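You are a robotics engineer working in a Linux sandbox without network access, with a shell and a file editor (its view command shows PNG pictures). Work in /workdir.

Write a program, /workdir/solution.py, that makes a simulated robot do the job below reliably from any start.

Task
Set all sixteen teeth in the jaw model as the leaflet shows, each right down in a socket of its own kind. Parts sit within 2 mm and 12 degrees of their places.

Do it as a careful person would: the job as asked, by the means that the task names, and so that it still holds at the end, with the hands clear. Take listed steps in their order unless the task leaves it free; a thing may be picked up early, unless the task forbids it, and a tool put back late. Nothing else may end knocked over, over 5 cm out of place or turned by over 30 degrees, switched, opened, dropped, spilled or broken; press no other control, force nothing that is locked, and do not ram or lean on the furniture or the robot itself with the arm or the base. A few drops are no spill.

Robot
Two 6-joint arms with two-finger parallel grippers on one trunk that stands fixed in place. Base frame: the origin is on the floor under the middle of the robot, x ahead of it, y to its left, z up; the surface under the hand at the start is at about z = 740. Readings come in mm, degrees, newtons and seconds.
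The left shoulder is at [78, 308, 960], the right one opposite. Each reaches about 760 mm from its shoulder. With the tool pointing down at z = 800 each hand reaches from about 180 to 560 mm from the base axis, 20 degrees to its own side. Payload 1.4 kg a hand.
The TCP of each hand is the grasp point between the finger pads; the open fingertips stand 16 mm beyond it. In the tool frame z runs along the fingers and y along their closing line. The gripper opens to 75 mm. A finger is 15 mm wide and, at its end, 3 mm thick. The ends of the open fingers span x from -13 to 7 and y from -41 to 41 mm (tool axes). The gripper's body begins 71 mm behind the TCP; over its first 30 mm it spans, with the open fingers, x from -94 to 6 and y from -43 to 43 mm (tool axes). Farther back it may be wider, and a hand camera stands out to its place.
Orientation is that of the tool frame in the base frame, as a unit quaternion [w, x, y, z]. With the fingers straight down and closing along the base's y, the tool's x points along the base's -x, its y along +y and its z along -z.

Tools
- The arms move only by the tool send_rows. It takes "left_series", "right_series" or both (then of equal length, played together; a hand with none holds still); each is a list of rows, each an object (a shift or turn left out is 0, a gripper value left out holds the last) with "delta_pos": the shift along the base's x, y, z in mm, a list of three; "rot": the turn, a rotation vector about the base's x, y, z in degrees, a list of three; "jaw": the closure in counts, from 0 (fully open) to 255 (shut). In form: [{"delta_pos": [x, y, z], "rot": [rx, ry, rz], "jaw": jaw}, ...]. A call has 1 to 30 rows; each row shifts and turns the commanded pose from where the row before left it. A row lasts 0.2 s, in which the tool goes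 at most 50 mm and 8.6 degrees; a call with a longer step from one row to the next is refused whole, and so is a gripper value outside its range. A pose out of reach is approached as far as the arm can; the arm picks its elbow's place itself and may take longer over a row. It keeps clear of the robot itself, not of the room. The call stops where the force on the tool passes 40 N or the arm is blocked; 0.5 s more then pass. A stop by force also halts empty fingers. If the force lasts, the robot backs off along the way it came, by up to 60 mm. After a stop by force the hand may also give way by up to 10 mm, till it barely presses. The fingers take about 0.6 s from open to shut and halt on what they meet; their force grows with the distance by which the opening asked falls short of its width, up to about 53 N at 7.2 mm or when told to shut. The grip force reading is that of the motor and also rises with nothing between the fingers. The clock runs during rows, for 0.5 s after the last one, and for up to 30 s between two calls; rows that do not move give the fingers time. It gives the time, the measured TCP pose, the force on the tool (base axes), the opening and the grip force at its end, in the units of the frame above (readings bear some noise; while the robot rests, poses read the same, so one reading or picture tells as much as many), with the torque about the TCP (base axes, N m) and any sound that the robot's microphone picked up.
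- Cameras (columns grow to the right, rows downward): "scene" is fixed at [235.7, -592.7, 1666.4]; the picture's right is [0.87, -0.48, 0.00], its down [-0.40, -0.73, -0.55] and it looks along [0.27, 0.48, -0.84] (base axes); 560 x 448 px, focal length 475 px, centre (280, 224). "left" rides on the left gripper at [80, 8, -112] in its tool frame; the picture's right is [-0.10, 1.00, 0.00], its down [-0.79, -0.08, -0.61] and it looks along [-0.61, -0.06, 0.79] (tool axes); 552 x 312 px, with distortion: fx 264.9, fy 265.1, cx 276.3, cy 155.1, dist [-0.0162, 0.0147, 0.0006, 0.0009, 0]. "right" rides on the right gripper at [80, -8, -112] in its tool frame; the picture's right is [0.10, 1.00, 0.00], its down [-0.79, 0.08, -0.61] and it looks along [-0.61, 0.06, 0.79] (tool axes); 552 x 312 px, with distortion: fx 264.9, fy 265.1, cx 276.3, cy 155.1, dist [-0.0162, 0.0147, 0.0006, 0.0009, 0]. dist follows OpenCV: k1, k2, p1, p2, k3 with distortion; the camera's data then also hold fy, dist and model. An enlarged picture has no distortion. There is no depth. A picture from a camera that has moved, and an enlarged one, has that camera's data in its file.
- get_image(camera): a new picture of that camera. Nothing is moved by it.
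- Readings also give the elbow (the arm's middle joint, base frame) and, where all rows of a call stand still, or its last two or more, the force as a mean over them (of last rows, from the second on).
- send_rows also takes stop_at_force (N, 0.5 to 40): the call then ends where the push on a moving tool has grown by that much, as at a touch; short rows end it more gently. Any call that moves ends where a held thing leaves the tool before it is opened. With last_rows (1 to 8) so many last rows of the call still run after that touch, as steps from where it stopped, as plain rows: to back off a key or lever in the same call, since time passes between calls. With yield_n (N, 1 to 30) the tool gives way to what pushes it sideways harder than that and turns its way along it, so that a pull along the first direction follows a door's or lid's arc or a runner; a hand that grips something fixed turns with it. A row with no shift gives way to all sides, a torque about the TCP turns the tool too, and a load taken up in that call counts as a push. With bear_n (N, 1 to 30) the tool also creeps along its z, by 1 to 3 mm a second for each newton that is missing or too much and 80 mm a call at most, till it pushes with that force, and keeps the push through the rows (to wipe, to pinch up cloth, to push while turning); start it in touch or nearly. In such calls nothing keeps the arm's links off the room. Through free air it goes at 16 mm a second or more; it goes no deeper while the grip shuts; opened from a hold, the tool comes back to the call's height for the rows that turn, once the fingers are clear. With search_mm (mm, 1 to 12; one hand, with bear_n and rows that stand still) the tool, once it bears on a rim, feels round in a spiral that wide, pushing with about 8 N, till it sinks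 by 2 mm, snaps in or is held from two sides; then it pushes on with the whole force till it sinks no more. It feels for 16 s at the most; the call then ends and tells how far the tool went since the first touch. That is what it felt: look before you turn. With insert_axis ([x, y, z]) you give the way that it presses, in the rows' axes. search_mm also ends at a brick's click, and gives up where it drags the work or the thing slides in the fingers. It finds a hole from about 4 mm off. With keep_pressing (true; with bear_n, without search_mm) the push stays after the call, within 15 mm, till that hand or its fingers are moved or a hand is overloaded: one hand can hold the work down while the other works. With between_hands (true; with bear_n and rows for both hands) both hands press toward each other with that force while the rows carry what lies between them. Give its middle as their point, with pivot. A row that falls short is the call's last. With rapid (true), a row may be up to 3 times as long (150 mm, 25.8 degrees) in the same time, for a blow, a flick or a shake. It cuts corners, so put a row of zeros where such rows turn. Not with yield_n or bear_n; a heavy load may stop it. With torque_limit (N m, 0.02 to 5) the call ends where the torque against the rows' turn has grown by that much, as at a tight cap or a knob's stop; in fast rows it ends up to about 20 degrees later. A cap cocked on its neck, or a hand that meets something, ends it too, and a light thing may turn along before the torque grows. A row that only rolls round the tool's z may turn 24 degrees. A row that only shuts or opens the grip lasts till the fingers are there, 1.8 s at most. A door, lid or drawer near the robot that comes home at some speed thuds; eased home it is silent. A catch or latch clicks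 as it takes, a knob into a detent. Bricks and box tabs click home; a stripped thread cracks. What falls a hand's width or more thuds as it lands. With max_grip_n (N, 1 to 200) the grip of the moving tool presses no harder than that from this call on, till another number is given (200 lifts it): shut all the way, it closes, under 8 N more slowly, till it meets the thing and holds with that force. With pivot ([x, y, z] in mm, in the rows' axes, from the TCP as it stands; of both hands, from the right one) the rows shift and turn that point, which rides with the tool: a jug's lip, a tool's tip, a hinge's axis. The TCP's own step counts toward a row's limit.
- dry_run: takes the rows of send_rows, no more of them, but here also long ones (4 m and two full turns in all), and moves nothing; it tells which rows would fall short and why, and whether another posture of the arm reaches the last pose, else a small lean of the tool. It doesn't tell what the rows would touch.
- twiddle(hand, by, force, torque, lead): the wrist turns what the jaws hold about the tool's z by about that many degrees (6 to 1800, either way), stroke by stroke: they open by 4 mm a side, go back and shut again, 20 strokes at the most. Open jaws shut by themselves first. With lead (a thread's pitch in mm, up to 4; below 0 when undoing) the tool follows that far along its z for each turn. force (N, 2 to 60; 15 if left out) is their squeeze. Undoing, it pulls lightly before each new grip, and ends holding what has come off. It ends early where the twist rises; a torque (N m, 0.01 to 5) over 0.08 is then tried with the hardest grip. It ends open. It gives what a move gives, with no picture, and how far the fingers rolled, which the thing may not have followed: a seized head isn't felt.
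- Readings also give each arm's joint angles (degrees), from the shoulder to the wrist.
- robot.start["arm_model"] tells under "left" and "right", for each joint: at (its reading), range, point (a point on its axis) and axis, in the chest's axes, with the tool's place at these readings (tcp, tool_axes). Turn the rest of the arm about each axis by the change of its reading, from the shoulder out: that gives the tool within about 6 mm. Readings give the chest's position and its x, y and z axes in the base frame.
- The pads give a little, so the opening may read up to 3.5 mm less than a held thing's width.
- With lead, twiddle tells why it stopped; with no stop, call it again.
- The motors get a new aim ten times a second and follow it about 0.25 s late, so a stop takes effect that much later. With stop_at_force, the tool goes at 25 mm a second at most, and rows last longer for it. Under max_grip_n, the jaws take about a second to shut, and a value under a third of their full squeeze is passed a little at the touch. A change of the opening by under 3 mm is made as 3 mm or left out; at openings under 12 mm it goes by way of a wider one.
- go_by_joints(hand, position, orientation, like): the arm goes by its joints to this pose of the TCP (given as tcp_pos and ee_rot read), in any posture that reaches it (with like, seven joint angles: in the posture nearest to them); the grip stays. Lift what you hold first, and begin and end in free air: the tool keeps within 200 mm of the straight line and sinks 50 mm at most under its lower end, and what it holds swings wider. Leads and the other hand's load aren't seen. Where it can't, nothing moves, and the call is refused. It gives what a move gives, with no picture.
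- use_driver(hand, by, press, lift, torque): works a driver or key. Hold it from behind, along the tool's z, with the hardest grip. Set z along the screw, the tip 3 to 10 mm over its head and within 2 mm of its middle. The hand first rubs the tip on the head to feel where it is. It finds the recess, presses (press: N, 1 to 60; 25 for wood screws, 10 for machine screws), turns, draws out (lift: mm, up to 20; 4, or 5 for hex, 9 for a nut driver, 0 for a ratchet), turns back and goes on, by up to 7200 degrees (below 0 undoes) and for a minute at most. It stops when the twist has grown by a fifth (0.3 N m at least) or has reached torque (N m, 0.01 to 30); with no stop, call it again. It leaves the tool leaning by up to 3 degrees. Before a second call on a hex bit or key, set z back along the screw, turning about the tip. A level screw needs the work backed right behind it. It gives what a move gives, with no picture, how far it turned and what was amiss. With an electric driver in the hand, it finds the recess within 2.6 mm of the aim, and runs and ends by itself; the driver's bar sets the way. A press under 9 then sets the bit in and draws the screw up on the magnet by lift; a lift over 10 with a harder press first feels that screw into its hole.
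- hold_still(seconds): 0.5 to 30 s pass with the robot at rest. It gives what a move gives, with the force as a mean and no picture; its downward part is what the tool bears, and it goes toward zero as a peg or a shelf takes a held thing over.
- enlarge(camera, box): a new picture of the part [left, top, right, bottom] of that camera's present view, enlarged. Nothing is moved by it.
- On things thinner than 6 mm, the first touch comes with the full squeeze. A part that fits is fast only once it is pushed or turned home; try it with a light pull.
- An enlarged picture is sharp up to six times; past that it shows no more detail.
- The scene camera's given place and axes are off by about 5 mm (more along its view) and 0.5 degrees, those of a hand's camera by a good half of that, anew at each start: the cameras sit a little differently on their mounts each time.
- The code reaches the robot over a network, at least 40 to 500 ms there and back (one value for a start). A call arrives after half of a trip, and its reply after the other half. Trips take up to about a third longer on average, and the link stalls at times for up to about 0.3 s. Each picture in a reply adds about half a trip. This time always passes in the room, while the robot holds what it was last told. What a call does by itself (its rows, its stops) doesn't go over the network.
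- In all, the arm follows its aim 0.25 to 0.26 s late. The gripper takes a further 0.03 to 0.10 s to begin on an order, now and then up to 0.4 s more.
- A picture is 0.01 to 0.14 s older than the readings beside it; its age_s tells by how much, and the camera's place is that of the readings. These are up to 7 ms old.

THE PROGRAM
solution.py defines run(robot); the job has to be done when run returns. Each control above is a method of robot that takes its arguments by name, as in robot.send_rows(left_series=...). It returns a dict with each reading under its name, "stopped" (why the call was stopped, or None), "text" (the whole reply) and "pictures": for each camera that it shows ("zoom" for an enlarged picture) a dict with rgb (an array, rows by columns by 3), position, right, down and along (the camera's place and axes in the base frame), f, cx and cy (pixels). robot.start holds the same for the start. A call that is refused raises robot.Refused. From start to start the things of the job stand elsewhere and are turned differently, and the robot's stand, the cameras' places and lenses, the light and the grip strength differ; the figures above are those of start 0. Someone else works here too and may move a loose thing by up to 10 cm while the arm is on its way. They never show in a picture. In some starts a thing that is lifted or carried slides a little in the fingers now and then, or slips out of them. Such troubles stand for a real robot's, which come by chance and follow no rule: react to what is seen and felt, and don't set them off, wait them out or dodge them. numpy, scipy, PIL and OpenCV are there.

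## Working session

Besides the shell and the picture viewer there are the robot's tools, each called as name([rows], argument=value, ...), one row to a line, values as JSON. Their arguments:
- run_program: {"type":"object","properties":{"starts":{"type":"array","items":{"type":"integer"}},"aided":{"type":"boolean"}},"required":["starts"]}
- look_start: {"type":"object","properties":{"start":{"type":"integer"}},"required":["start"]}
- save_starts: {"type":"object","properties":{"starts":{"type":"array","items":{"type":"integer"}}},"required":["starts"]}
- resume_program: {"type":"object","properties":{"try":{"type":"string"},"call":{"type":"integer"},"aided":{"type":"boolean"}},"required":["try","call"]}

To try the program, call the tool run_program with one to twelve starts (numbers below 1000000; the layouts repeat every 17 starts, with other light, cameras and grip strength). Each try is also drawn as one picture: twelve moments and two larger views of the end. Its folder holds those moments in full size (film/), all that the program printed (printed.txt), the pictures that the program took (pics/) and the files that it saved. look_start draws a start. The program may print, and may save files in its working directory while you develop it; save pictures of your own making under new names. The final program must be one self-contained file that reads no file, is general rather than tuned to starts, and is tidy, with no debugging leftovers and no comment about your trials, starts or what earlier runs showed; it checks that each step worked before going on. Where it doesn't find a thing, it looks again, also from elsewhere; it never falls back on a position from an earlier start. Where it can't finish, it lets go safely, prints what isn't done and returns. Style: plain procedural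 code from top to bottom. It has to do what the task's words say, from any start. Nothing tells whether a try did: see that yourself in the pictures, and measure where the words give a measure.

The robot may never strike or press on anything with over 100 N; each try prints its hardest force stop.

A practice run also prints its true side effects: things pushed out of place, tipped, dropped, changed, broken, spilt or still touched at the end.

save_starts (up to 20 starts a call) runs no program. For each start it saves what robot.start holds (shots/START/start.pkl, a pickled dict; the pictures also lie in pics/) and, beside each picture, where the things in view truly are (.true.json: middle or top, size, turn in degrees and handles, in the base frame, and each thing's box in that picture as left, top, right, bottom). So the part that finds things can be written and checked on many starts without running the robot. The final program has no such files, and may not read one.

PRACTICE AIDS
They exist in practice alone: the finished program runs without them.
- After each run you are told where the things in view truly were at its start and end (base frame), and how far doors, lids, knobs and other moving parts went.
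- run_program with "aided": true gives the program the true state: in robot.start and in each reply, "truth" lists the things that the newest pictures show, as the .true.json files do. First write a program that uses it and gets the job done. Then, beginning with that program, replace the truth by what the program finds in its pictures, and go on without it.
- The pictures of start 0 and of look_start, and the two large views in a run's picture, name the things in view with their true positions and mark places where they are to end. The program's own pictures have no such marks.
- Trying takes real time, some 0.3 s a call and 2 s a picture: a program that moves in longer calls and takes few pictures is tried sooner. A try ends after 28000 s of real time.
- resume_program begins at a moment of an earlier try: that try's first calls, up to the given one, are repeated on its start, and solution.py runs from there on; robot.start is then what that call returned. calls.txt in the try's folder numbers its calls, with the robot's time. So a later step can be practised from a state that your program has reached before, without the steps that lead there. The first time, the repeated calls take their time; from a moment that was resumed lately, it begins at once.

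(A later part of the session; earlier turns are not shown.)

View /workdir/pics/m.png

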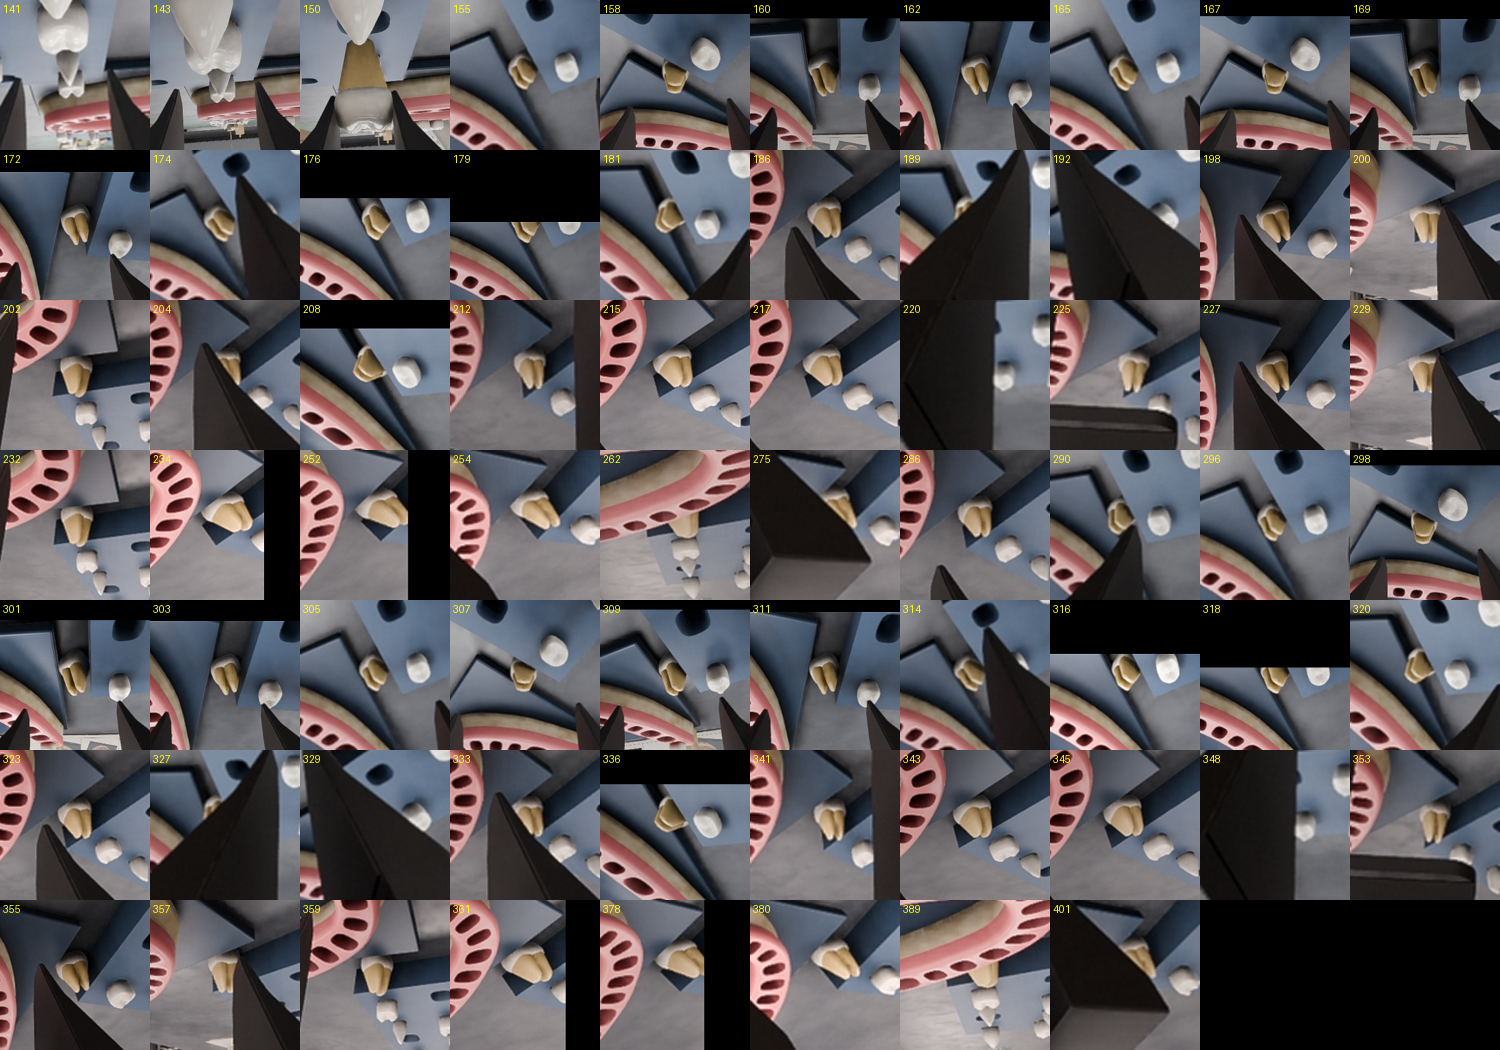

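```bash
cd /workdir; cmp solution.py dev/final_c.py && echo same; wc -l solution.py src/*; ls runs | tail -15
```

```text
same
  1477 solution.py
   160 src/a_model.py
   353 src/b_see.py
   225 src/c_plan.py
   177 src/d_move.py
   562 src/e_job.py
  2954 total
031_start10
031_start12
031_start6
032_start42500
032_start8501
032_start8502
032_start8504
032_start8505
032_start8506
032_start8507
032_start8511
032_start8512
032_start8515
032_start8516
032_start917003
```

```bash
cd /workdir; cat src/e_job*
```

```text
# ---------------------------------------------------------------- finding the things

def begin(robot):
    start = robot.start
    vars(W).clear()
    W.robot, W.read, W.gap, W.q, W.last_q, W.random = robot, {}, {}, {}, {}, np.random.default_rng(0)
    W.play, W.lag = ({hand: np.zeros(6) for hand in SIDE} for _ in range(2))
    note(start)
    W.command, W.tooth = dict(W.read), np.eye(4)
    W.active = None                         # the hand at work
    W.held = W.loose = W.astray = None      # the tooth in hand; one that lies about; where one was lost
    W.unsure = W.checked = None             # a body to be looked for again; one that just has been
    W.found, W.measured = set(), set()      # bodies whose place is known; hands whose camera's place is
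    W.failed, W.times_laid = [], 0          # tool poses of grips that have failed; how often the tooth was laid down
    W.gains = {camera: grey_gains(picture['rgb']) for camera, picture in start['pictures'].items()}
    W.mount = {hand: inverse(W.read[hand]) @ picture_pose(start['pictures'][hand]) for hand in SIDE}
    W.x, W.cov = np.zeros(_ends[-1]), np.diag(np.square(np.concatenate(list(SPREAD.values()))))
    W.holes = [SimpleNamespace(body='jaw', kind=kind, frame=flat(x, side * y, 0, side * yaw), full=False)
               for side in (1, -1) for kind, x, y, yaw in SOCKETS]
    W.holes += [SimpleNamespace(body=tray, kind=WISDOM, frame=flat(x, y, 0, 0), full=True)
                for tray in TRAYS for x, y in TRAY_HOLES]
    W.x[SLOT['jaw']] = 520, 0, GUM_Z, 0
    for tray in TRAYS:
        W.x[SLOT[tray]] = 520, 0, TRAY_Z, 0


def measure_camera(hand):
    """Find where the hand's camera sits, from the fingertips in its picture."""
    shot = take(hand, (138, 50, 414, 206))
    result = fit(shot, hand_parts(shot, 'finger'), None, (12, 9, 6, 4, 3, 2, 1.5))
    if result.share > 0.75:
        accept(result)
    return result.share > 0.75


def name_teeth(shot, tray):
    """How well each kind of crown matches each hole of a tray."""
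    scores = []
    for hole in W.holes:
        if hole.body == tray:
            row = []
            for kind in ORDER:
                lines = outlines(shot, [hole_part(hole, kind, True)] + hand_parts(shot), W.x)
                offsets = np.concatenate([find_edges(shot, line, 3) / line.scale for line in lines] + [[np.nan] * 5])
                row.append(np.nan_to_num(np.exp(-offsets ** 2 / 2)).mean())
            scores.append(row)
    return np.array(scores)


def middle_of(body):
    return carry(thing(body), (80 * (body == 'jaw'), 0, 0))


def nearer_hand(point):
    return 'left' if point[1] > thing('jaw')[1, 3] / 2 else 'right'


def study(hand, body, distance, pitch):
    """Look at a body from afar and fix its place. The shot, or None if the picture does not match."""
    shot = look_at(hand, middle_of(body), distance, pitch)
    if hand not in W.measured and measure_camera(hand):
        W.measured.add(hand)
    result = lock_on(shot, body, (body_parts(body) if body == 'jaw' else [rim_part(body)]) + foreground(shot))
    if result.share > 0.7:
        accept(result)
        return shot
    return None


def find(body, shots, span, yaws):
    """Find a body in these pictures, else in new ones from both hands, and confirm it from close by."""
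    middle = W.x[SLOT[body]]
    others = [(middle_of(other), 190 if 'jaw' in (body, other) else 130) for other in W.found - {body}]
    for pitch in (10, 25, None):
        believe(body, likeliest(shots, W.x, body, span, yaws, others)[SLOT[body]], SPREAD[body])
        hand = nearer_hand(middle_of(body))
        shot = view_pose(hand, middle_of(body), 350) is not None and study(hand, body, 350, 0)
        if shot:
            W.found.add(body)
            return shot
        W.x[SLOT[body]] = middle
        if pitch:
            shots = [look_at(hand, (480, SIDE[hand] * y, TRAY_Z), 420, pitch) for hand in SIDE for y in (100, 350)]
    raise Trouble('the ' + body + ' is not to be found')


def find_again(hand, body):
    """Check the place of the jaw or a tray from afar, and search for it if it has been moved."""
    drift(hand + ' joints', 0.5 ** 2)
    drift(hand + ' stretch', 4 ** 2)
    drift(body, np.square(SPREAD[body]))
    if not study(hand, body, 350, 0):
        find(body, [look_at(hand, middle_of(body), 420, 10)], 150, W.x[SLOT[body]][3] + np.arange(-45, 46, 3))


def measure_stretch(hand):
    """Watch the jaw while the elbow straightens, to learn how the arm's error changes."""
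    x, y, _ = middle_of('jaw') - [60, SIDE[hand] * 300, 0]
    for elbow in ELBOWS[1:]:
        shoulder = 73 - 0.46 * elbow
        travel(hand, q=np.array([-SIDE[hand] * np.degrees(np.arctan2(y, x)), shoulder, elbow, 165 - shoulder - elbow, 90, 0]))
        refresh(take(hand, WIDE), 'jaw')


def survey():
    """Find the jaw and the trays, and tell the teeth apart."""
    shots = [develop('scene', W.robot.start['pictures']['scene'], 0)]
    for hand in SIDE:
        park(hand)
    shots.append(take('scene'))
    find('jaw', shots, 330, np.arange(-45, 46, 3))
    scores = []
    for tray in TRAYS:
        shot = find(tray, shots, 600, np.arange(-180, 0, 4))
        views = [shot, study(shot.camera, tray, 300, 25)]
        scores.append(sum(name_teeth(view, tray) for view in views if view))
        for distance, pitch in ((380, 0), (300, 35)):
            study(shot.camera, 'jaw', distance, pitch)
        measure_stretch(shot.camera)
    kinds = [hole.kind for hole in W.holes if hole.body == 'jaw']
    choice = linear_sum_assignment(-np.vstack(scores)[:, [ORDER.index(kind) for kind in kinds]])[1]
    for hole, k in zip([hole for hole in W.holes if hole.body != 'jaw'], choice):
        hole.kind = kinds[k]


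# ---------------------------------------------------------------- finding a tooth that is astray

PATCH = np.mgrid[-42:43:3, -42:43:3, 0:1][..., 0].transpose(1, 2, 0)   # points across a line of sight


def values_at(shot, image, points):
    """An image's values where the shot shows these points of the room; 0 outside the picture."""
    uv = pixels(shot, carry(inverse(camera_pose(shot, W.x)), points))
    column, row = np.clip(uv + 1, 0, shot.size + 1).astype(int).T
    return cv2.copyMakeBorder(image.astype(np.float32), 1, 1, 1, 1, cv2.BORDER_CONSTANT)[row, column]


def resting_poses(kind):
    """The ways a tooth comes to rest on a level place: on its root, on its crown or on a side."""
    ways = [(yaw, tilt, 0) for tilt in (0, 180) for yaw in range(0, 180, 45)]
    ways += [(yaw, 80, roll) for yaw in range(0, 360, 15) for roll in (0, 90)]
    turns = [turn([0, 0, yaw]) @ turn([0, tilt, 0]) @ turn([0, 0, roll]) for yaw, tilt, roll in ways]
    return np.array([pose((0, 0, -(tooth_points(kind) @ rotation[2]).min()), rotation) for rotation in turns])


def resting_points(shot, middle, span):
    """Points on the table and on what stands on it, within span of the middle, that the shot may show."""
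    heights, points = height_map(), []
    grid = np.mgrid[-span:span:4, -span:span:4, 0:1].reshape(3, -1).T + middle * [1, 1, 0]
    for level in LEVELS:
        near = cv2.dilate((heights == level).astype(np.uint8), np.ones((21, 21)))
        points.append(grid[height_at(near, grid) > 0] + [0, 0, level])
    points = np.vstack(points)
    sight = camera_pose(shot, W.x)[:3, 3] - points
    rays = points + np.linspace(10, 70, 7)[:, None, None] * sight / sight[:, 2:]
    return points[(height_at(heights, rays) < rays[..., 2] + 25).all(0) & (values_at(shot, shot.rgb[..., 1], points) > 0)]


def known_crowns(shot):
    """An image that is 1 where the shot shows a tooth that stands in a hole."""
    image = np.zeros(shot.size[::-1], np.float32)
    for hole in W.holes:
        seen = carry(in_camera(shot, hole.body, W.x) @ hole.frame, crown_points(hole.kind))
        if hole.full and seen[:, 2].min() > 15:
            cv2.fillConvexPoly(image, cv2.convexHull(np.round(pixels(shot, seen)).astype(np.int32)), 1)
    return image


def silhouette(kind, frame):
    """A tooth at this pose as seen along z on the patch: 1 on its crown, 2 on its root."""
    image = np.zeros(PATCH.shape[:2], np.uint8)
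    for label, points in [(1, crown_points(kind)), (2, root_points(kind))][::1 if frame[2, 2] > 0 else -1]:
        points = carry(frame, points)
        cells = points[:, 1::-1] / (3 + points[:, 2:] / 90) + len(image) // 2
        cv2.fillConvexPoly(image, cv2.convexHull(np.round(16 * cells).astype(np.int32)), label, shift=4)
    return image


def averaging(masks):
    """A matrix that turns patches into their means over each mask."""
    return (masks / (masks.sum((1, 2), keepdims=True) + 1e-9)).reshape(len(masks), -1).T.astype(np.float32)


def standing_out(patches, masks, noise):
    """For each patch and mask, how cleanly the patch is higher inside the mask than round it; 1 at best."""
    inner = averaging(masks)
    outer = averaging(np.array([cv2.dilate(mask.astype(np.uint8), np.ones((5, 5))) for mask in masks]) - masks)
    variance = patches ** 2 @ (inner + outer) / 2 - (patches @ (inner + outer) / 2) ** 2
    return patches @ (inner - outer) / 2 / np.sqrt(abs(variance) + noise ** 2)


def free_guesses(shot, kind, middle, span):
    """The resting poses near the middle at which the shot most looks like the tooth, each with the root's length."""
    points, poses = resting_points(shot, middle, span), resting_poses(kind)
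    layers = np.dstack([shot.looks['crown'], shot.looks['tan'], known_crowns(shot)])
    sight = points - camera_pose(shot, W.x)[:3, 3]
    bearings = np.degrees(np.arctan2(sight[:, 1], sight[:, 0]))
    slopes = np.round(np.degrees(np.arccos(-sight[:, 2] / np.linalg.norm(sight, axis=1))), -1)
    scores = np.zeros((len(points), len(poses)))
    for slope in np.unique(slopes):
        own, view = slopes == slope, pose((0, 0, 15), turn([0, 180 - slope, 0]))
        labels = np.array([silhouette(kind, inverse(view) @ frame) for frame in poses])
        turns = Rotation.from_euler('z', -bearings[own, None], degrees=True).as_matrix()
        spots = (carry(view, PATCH.reshape(-1, 3)) @ turns + points[own, None]).reshape(-1, 3)
        white, tan, taken = values_at(shot, layers, spots).T.reshape(3, own.sum(), -1)
        crown, root = standing_out(white, labels == 1, 10), standing_out(tan, labels == 2, 0.03)
        shown = np.minimum((labels == 2).sum((1, 2)) / 20, 1)
        scores[own] = crown + shown * (root - abs(crown - root) / 2) + 0.3 * (1 - shown) - taken @ averaging(labels == 1)
    guesses = []
    while scores.size and scores.max() > 0.7 and len(guesses) < 5:
        i, k = np.unravel_index(scores.argmax(), scores.shape)
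        guesses.append(flat(*points[i], bearings[i]) @ poses[k])
        shifted, tilted = np.linalg.norm(points - points[i], axis=1), np.linalg.norm((poses - poses[k])[:, :3, 2], axis=1)
        scores[shifted[:, None] + 20 * tilted < 30] = 0
    return [(frame @ flat(0, 0, 0, roll), ROOT) for frame in guesses for roll in (0, 90)]


def hole_guesses(shots, middle, span):
    """Poses of a tooth in those empty holes near the middle that show something bright, each with what shows of its root."""
    images = [shot.looks['crown'] - 70 * shot.looks['gum'] + 99 * shot.looks['bare root'] for shot in shots]
    guesses = []
    for hole in W.holes:
        crown = carry(seat(hole), [(0, 0, 12)])
        bright = [values_at(shot, image, crown) > 70 for shot, image in zip(shots, images)]
        if not hole.full and all(bright) and np.linalg.norm((crown[0] - middle)[:2]) < span:
            guesses += [(raised(seat(hole), height), height) for height in (0, 8, 16)]
    return guesses


def fit_loose(shots, kind, middle, span):
    """The best guess at a loose tooth near the middle, fitted to the shots in turn; the belief stays as it was."""
    guesses = hole_guesses(shots, middle, span) + [guess for shot in shots for guess in free_guesses(shot, kind, middle, span)]
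    before, best = (W.x, W.cov), SimpleNamespace(share=0)
    others = np.array([carry(seat(hole), (0, 0, 10)) for hole in W.holes if hole.full] + [(0, 0, 0)])
    for frame, root in guesses:
        W.x, W.cov, W.tooth = before[0].copy(), before[1].copy(), frame
        W.loose, shares = SimpleNamespace(body='tooth', kind=kind, frame=np.eye(4), full=True, root=root, walls=[]), []
        believe('tooth', 0, [6, 6, 6, 15, 15, 15] if root == ROOT else [3, 3, 4, 10, 10, 15])
        for shot in shots:
            drift('tooth', 0.7 ** 2)
            result = fit(shot, scene_parts(shot, 'tooth'), None, (8, 5, 3.5, 2.5, 2, 1.5))
            W.x, W.cov = result.x, result.cov
            shares.append(result.share * min(result.count / 35, 1))
        crown, share = carry(thing('tooth'), (0, 0, 10)), np.mean(sorted(shares)[-3:])
        if share > best.share and np.linalg.norm(others - crown, axis=1).min() > 12:
            best = SimpleNamespace(share=share, x=W.x, cov=W.cov, tooth=W.tooth, loose=W.loose, place=thing('tooth')[:3, 3])
    (W.x, W.cov), W.loose = before, None
    return best


def rest_loose():
    """Where crown or root of the loose tooth come close to what is under them, they lie on it."""
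    heights = height_map(W.loose)
    for points in (crown_points(W.loose.kind), root_points(W.loose.kind)[24:]):
        lowest = points[[carry(thing('tooth'), points)[:, 2].argmin()]]
        at = carry(thing('tooth'), lowest)[0]
        if abs(at[2] - height_at(heights, at)) < 7:
            slope = np.array([carry(thing('tooth', W.x + step), lowest)[0, 2] - at[2] for step in np.eye(len(W.x))])
            gain = W.cov @ slope / (slope @ W.cov @ slope + 0.5 ** 2)
            W.x, W.cov = W.x + gain * (height_at(heights, at) - at[2]), W.cov - np.outer(gain, slope @ W.cov)


def view_of(point, distance, pitch=0, swing=0):
    """A shot of the point from whichever hand can take it, fitted to the nearest of jaw and trays; or None."""
    for hand in sorted(SIDE, key=lambda hand: hand != nearer_hand(point)):
        if view_pose(hand, point, distance, pitch, swing) is not None:
            if W.gap[hand] < 70:
                set_gap(hand, 75)
            shot = look_at(hand, point, distance, pitch, swing)
            refresh(shot, min(W.found, key=lambda body: np.linalg.norm(middle_of(body) - point)), 4)
            return shot
    return None


def measure_tooth(kind, place, first):
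    """Look closely from three sides at what may be the tooth. True if it is; it then counts as loose, or as in its hole."""
    shots = [first] + [shot for pitch, swing in ((0, -30), (30, 0), (15, 35)) if (shot := view_of(place, 230, pitch, swing))]
    seen = fit_loose(shots, kind, place, 44)
    if seen.share < 0.5:
        return False
    W.x, W.cov, W.tooth, W.loose, W.astray, W.checked = seen.x, seen.cov, seen.tooth, seen.loose, None, 'tooth'
    for hole in W.holes:
        off = inverse(seat(hole)) @ thing('tooth')
        if hole.kind == kind and not hole.full and np.linalg.norm(off[:3, 3]) < 4 and abs(off[0, 0]) > 0.9 and off[2, 2] > 0.97:
            hole.full = True
            hole.full = hole.body != 'jaw' or is_seated(hole, shots)
            W.loose = None if hole.full else W.loose
            return True
        if off[2, 3] < -10 and np.linalg.norm(off[:3, 3]) < 95:
            W.loose.walls.append(wall_part(hole))
    if W.loose.root == ROOT:
        rest_loose()
    return True


def search_table(kind):
    """Search the table for the tooth that is astray, beginning where it was last."""
    last, tried = np.append(W.astray[:2], TRAY_Z), [np.zeros(3)]
    others = [np.array([x, y, TRAY_Z]) for x in (290, 400, 510, 620) for y in np.linspace(-480, 480, 6)]
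    others += [carry(thing('jaw'), (x, y, -40)) for x, y in ((60, 0), (150, 0), (130, 130), (130, -130))]
    for point in [last] + sorted(others, key=lambda point: np.linalg.norm(point - last)):
        shot = view_of(point, 330)
        if shot:
            seen = fit_loose([shot], kind, point, 240)
            if seen.share > 0.5 and sum(np.linalg.norm(tried - seen.place, axis=1) < 25) < 2:
                tried.append(seen.place)
                if measure_tooth(kind, seen.place, shot):
                    return True
    return False


def find_tooth(kind):
    """Search for the tooth, and once more after making sure that jaw and trays are where they were."""
    if search_table(kind):
        return True
    for body in sorted(W.found):
        find_again(nearer_hand(middle_of(body)), body)
    return search_table(kind)


# ---------------------------------------------------------------- checking seats

def looks_seated(shot, hole):
    """Whether the shot shows this socket's crown where it belongs, and nothing of its root."""
    lines = [line for line in outlines(shot, scene_parts(shot, 'jaw'), W.x) if line.part.hole is hole]
    if not lines or lines[0].share < 0.25:
        return False
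    neck = rings([np.multiply(CROWN[hole.kind][0], 0.85) + [z, 0, 0] for z in (1.5, 3, 5)])
    return agreement(shot, lines)[0] > 0.35 and values_at(shot, shot.looks['bare root'], carry(seat(hole), neck)).sum() < 3


def is_seated(hole, shots):
    """Judge by these shots and, while they leave a doubt, by closer ones from other sides."""
    more = (view_of(seat(hole)[:3, 3], 200, 20, swing) for swing in (0, -45, 45))
    return any(shot and looks_seated(shot, hole) for shot in itertools.chain(shots, more))


def check_seat(hole, shots):
    if not is_seated(hole, shots):
        hole.full, W.astray = False, seat(hole)[:3, 3]
    return hole.full


# ---------------------------------------------------------------- picking and placing

def see_held(shot, rolls=(0,)):
    """Find how the tooth sits in the fingers. It may be askew, rolled otherwise than was thought, or have slid down."""
    parts, thought, best = tooth_parts('held', W.held.kind) + hand_parts(shot), W.tooth, None
    guesses = [(flat(0, 0, 0, roll), [3, 1, 3, 4, 7, 4], 1.2 + roll / 180) for roll in rolls]
    if len(rolls) == 1:
        guesses += [(pose(), [1, 0.7, 1, 2, 2, 1], 0)] + [(pose((0, 0, -z)), [1, 0.7, 4, 2, 2, 1], 0.7) for z in (5, 10, 15)]
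    for change, spread, doubt in guesses:
        W.tooth = thought @ change
        believe('tooth', 0, spread)
        result = best_fit(shot, parts, 0.65, 6) if doubt > 1 else fit(shot, parts)
        root_and_neck = [find_edges(shot, line, 2)[line.points[:, 2] < 4] / line.scale for line in result.lines]
        match = np.nan_to_num(np.exp(-np.concatenate(root_and_neck + [[np.nan]]) ** 2 / 0.5)).mean()
        misfit = abs(np.ptp(carry(W.tooth, crown_points(W.held.kind))[:, 1]) - SQUEEZE - W.gap[shot.camera])
        result.score = match - 0.15 * (doubt + max(misfit - 0.7, 0))
        if best is None or result.score > best.score:
            best, best.tooth = result, thing('tooth', result.x) if doubt else thought
            best.x[SLOT['tooth']] *= not doubt
    W.tooth = best.tooth
    accept(best)


def staging(hand, goal, point):
    """A pose near the goal, with room round it, from which the hand's camera has the point well in its picture."""
    back = goal[:3, :3] @ [1, 0, -1] * [1, 1, 0]
    back /= np.linalg.norm(back)
    options = np.array(list(itertools.product(range(0, 150, 15), (-15, 0, 15, 45), (0, 7, 14, 21))))
    frames = np.array([pose(goal[:3, 3] + distance * back + [0, 0, up], turn(tilt * np.cross(back, (0, 0, 1))) @ goal[:3, :3])
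                       for distance, up, tilt in options])
    seen = np.array([carry(inverse(frame @ W.mount[hand]), point) for frame in frames])
    room = clearance(cv2.dilate(height_map(), np.ones((17, 17))), frames, swept_points(hand))
    costs = (abs(options) @ [1 / 60, 1 / 15, 1 / 7] + reach_cost(hand, frames, 5) + np.maximum(12 - room, 0)
             + 30 * np.maximum(-0.3 - seen[:, 1] / seen[:, 2], 0))
    return frames[costs.argmin()]


def pick(move):
    hand, hole = move.hand, move.source

    def goal(height):
        return raised(seat(hole) @ move.grip, height)

    clear = max(44, GUM_Z + 35 - goal(0)[2, 3]) if W.loose else 44
    W.failed.append(goal(0))
    set_gap(hand, move.opening)
    travel(hand, staging(hand, goal(clear + 11), seat(hole)[:3, 3]))
    track(hand, hole.body, WIDE)
    steer(hand, goal(clear), goal(26))
    track(hand, hole.body, CLOSE)
    settle(hand, goal(24), 1.5)
    hole.full, W.astray = False, seat(hole)[:3, 3]
    steer(hand, goal(1))
    if tool(hand)[2, 3] - goal(0)[2, 3] > 16:
        raise Trouble('the hand does not get down to the tooth')
    settle(hand, goal(0))
    note(W.robot.send_rows(**{hand + '_series': [{'jaw': 255}]}, max_grip_n=25))
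    misfit = abs(move.width - SQUEEZE - W.gap[hand]) if move.width else 0
    if W.gap[hand] < 9 or misfit > (6 if W.loose else 3.6):
        raise Trouble('the fingers did not close on the tooth')
    W.failed.pop()
    W.tooth, rolls = inverse(tool(hand)) @ seat(hole), (0, 90) if W.loose or misfit > 2 else (0,)
    W.tooth[1, 3] -= carry(W.tooth, (0, 0, 10))[1] * bool(move.width)
    W.held, W.loose, W.astray = SimpleNamespace(hand=hand, kind=hole.kind, target=move.target), None, None
    believe('tooth', 0, SPREAD['tooth'])
    steer(hand, raised(tool(hand), clear), pace=8)
    if move.target:
        see_held(take(hand, CLOSE), rolls)


def insert(hand, hole, release):
    """Lower the held tooth into the hole until it is at the pose of release, and let go."""
    lift = np.linalg.norm(release[:3, 3])

    def goal(height, aside=(0, 0)):
        return seat(hole) @ pose((*aside, 0)) @ release @ pose((0, 0, height - lift)) @ inverse(thing('tooth'))

    def left():
        return tool(hand)[2, 3] - goal(lift)[2, 3]

    def miss(height):
        return goal(height)[:2, 3] - tool(hand)[:2, 3]

    def look(box):
        see_held(track(hand, hole.body, box))
        if apart(within_reach(hand, goal(lift)), goal(lift)) > 7:
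            raise Trouble('held so, the tooth does not reach its place')

    hover = max(34, 22 + (seat(hole) - goal(0) @ W.mount[hand])[2, 3])   # the camera has to see over the rim
    travel(hand, staging(hand, goal(hover + 46), seat(hole)[:3, 3]))
    look(WIDE)
    steer(hand, goal(hover + 34), goal(hover + 6))
    for aside in ((0, 0), (0, 0), (3, 0), (-3, 0), (0, 3), (0, -3)):
        for _ in range(3):
            before = miss(hover)
            look(CLOSE)
            correction = np.linalg.norm(miss(hover) - before)
            settle(hand, goal(hover, aside))
            if correction < 3:
                break
        if hover > 34:
            settle(hand, goal(34, aside))
        if steer(hand, goal(33, aside), goal(lift, aside), pace=6) and left() < 11:
            settle(hand, goal(lift), 2, 1)
        if left() < 6 and np.linalg.norm(miss(lift)) < 6:
            hole.full, W.checked, W.times_laid = True, None, 0
            let_go(hand, 42)
            return
        steer(hand, goal(hover + 6))
    W.held.target = None
    raise Trouble('the tooth does not go in')


def lay_down(hand):
    """Lay the held tooth on the table, to be gripped anew."""
    frames, costs = laying_costs(hand, W.held.kind, thing('tooth'))
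    if np.isinf(costs.min()):
        raise Trouble('there is no place to lay the tooth down')
    goal = frames[costs.argmin()]
    travel(hand, raised(goal, 80))
    steer(hand, raised(goal, 6))
    settle(hand, goal, 2, 2)
    W.astray = carry(goal @ thing('tooth'), (0, 0, 0))
    W.times_laid += 1
    let_go(hand, 60)


def place():
    """Put the held tooth in its planned hole; failing that in a tray, or on the table."""
    hand, heights = W.held.hand, height_map()
    for hole in [W.held.target] + holes_of(W.held.kind, False, False) if W.held.target else []:
        cost, release = place_costs(hand, hole, inverse(thing('tooth'))[None], np.array([W.gap[hand]]), heights)
        if np.isfinite(cost[0]):
            insert(hand, hole, release[0])
            shot = take(hand, CLOSE)
            if hole.body == 'jaw' and not check_seat(hole, [shot] if refresh(shot, 'jaw') else []):
                raise Trouble('the tooth is not right down in its socket')
            return
    lay_down(hand)


# ---------------------------------------------------------------- the job

def back_off():
    """After trouble: get the hand clear, and look again for what has come into doubt."""
    hand = W.active
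    if W.loose:
        W.astray, W.loose = thing('tooth')[:3, 3], None
    if not W.held:
        set_gap(hand, W.gap[hand] + 10)
    if tool(hand)[2, 3] < GUM_Z + 70:
        steer(hand, raised(tool(hand), GUM_Z + 80 - tool(hand)[2, 3]))
    body, W.unsure = W.unsure, None
    if body in W.found:
        find_again(hand, body)
        W.checked = body


def set_teeth(kind):
    """Fill all sockets of this kind."""
    for _ in range(40):
        if not holes_of(kind, True, False):
            return True
        try:
            if W.held:
                place()
            elif W.astray is not None:
                if not find_tooth(kind):
                    print(f'{kind}: the tooth is not to be found')
                    return False
            elif move := plan(kind):
                pick(move)
                place()
            else:
                print(f'{kind}: no hand can bring the tooth to a socket')
                return False
        except Trouble as trouble:
            print(f'{kind}: {trouble}')
            back_off()
    return not holes_of(kind, True, False)


def inspect_jaw():
    """Look the jaw over from both sides, and set again any tooth that is not right."""
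    doubtful = [hole for hole in W.holes if hole.body == 'jaw']
    for side in (1, -1):
        shot = view_of(carry(thing('jaw'), (70, side * 60, 0)), 270, 20)
        doubtful = [hole for hole in doubtful if not (shot and looks_seated(shot, hole))]
    for hole in doubtful:
        if not check_seat(hole, []) and not set_teeth(hole.kind):
            break


def work():
    survey()
    if all(set_teeth(kind) for kind in ORDER):
        inspect_jaw()


def empty_hands():
    if W.held:
        lay_down(W.held.hand)


def clear_hands():
    if W.active:
        park(W.active)


def run(robot):
    begin(robot)
    for step in (work, empty_hands, clear_hands):
        try:
            step()
        except (Trouble, robot.Refused) as trouble:
            print('Stopped:', trouble)
    missing = [f'{len(holes_of(kind, True, False))} x {kind}' for kind in ORDER if holes_of(kind, True, False)]
    print('Not set: ' + ', '.join(missing) if missing else 'All sixteen teeth are set.')
```

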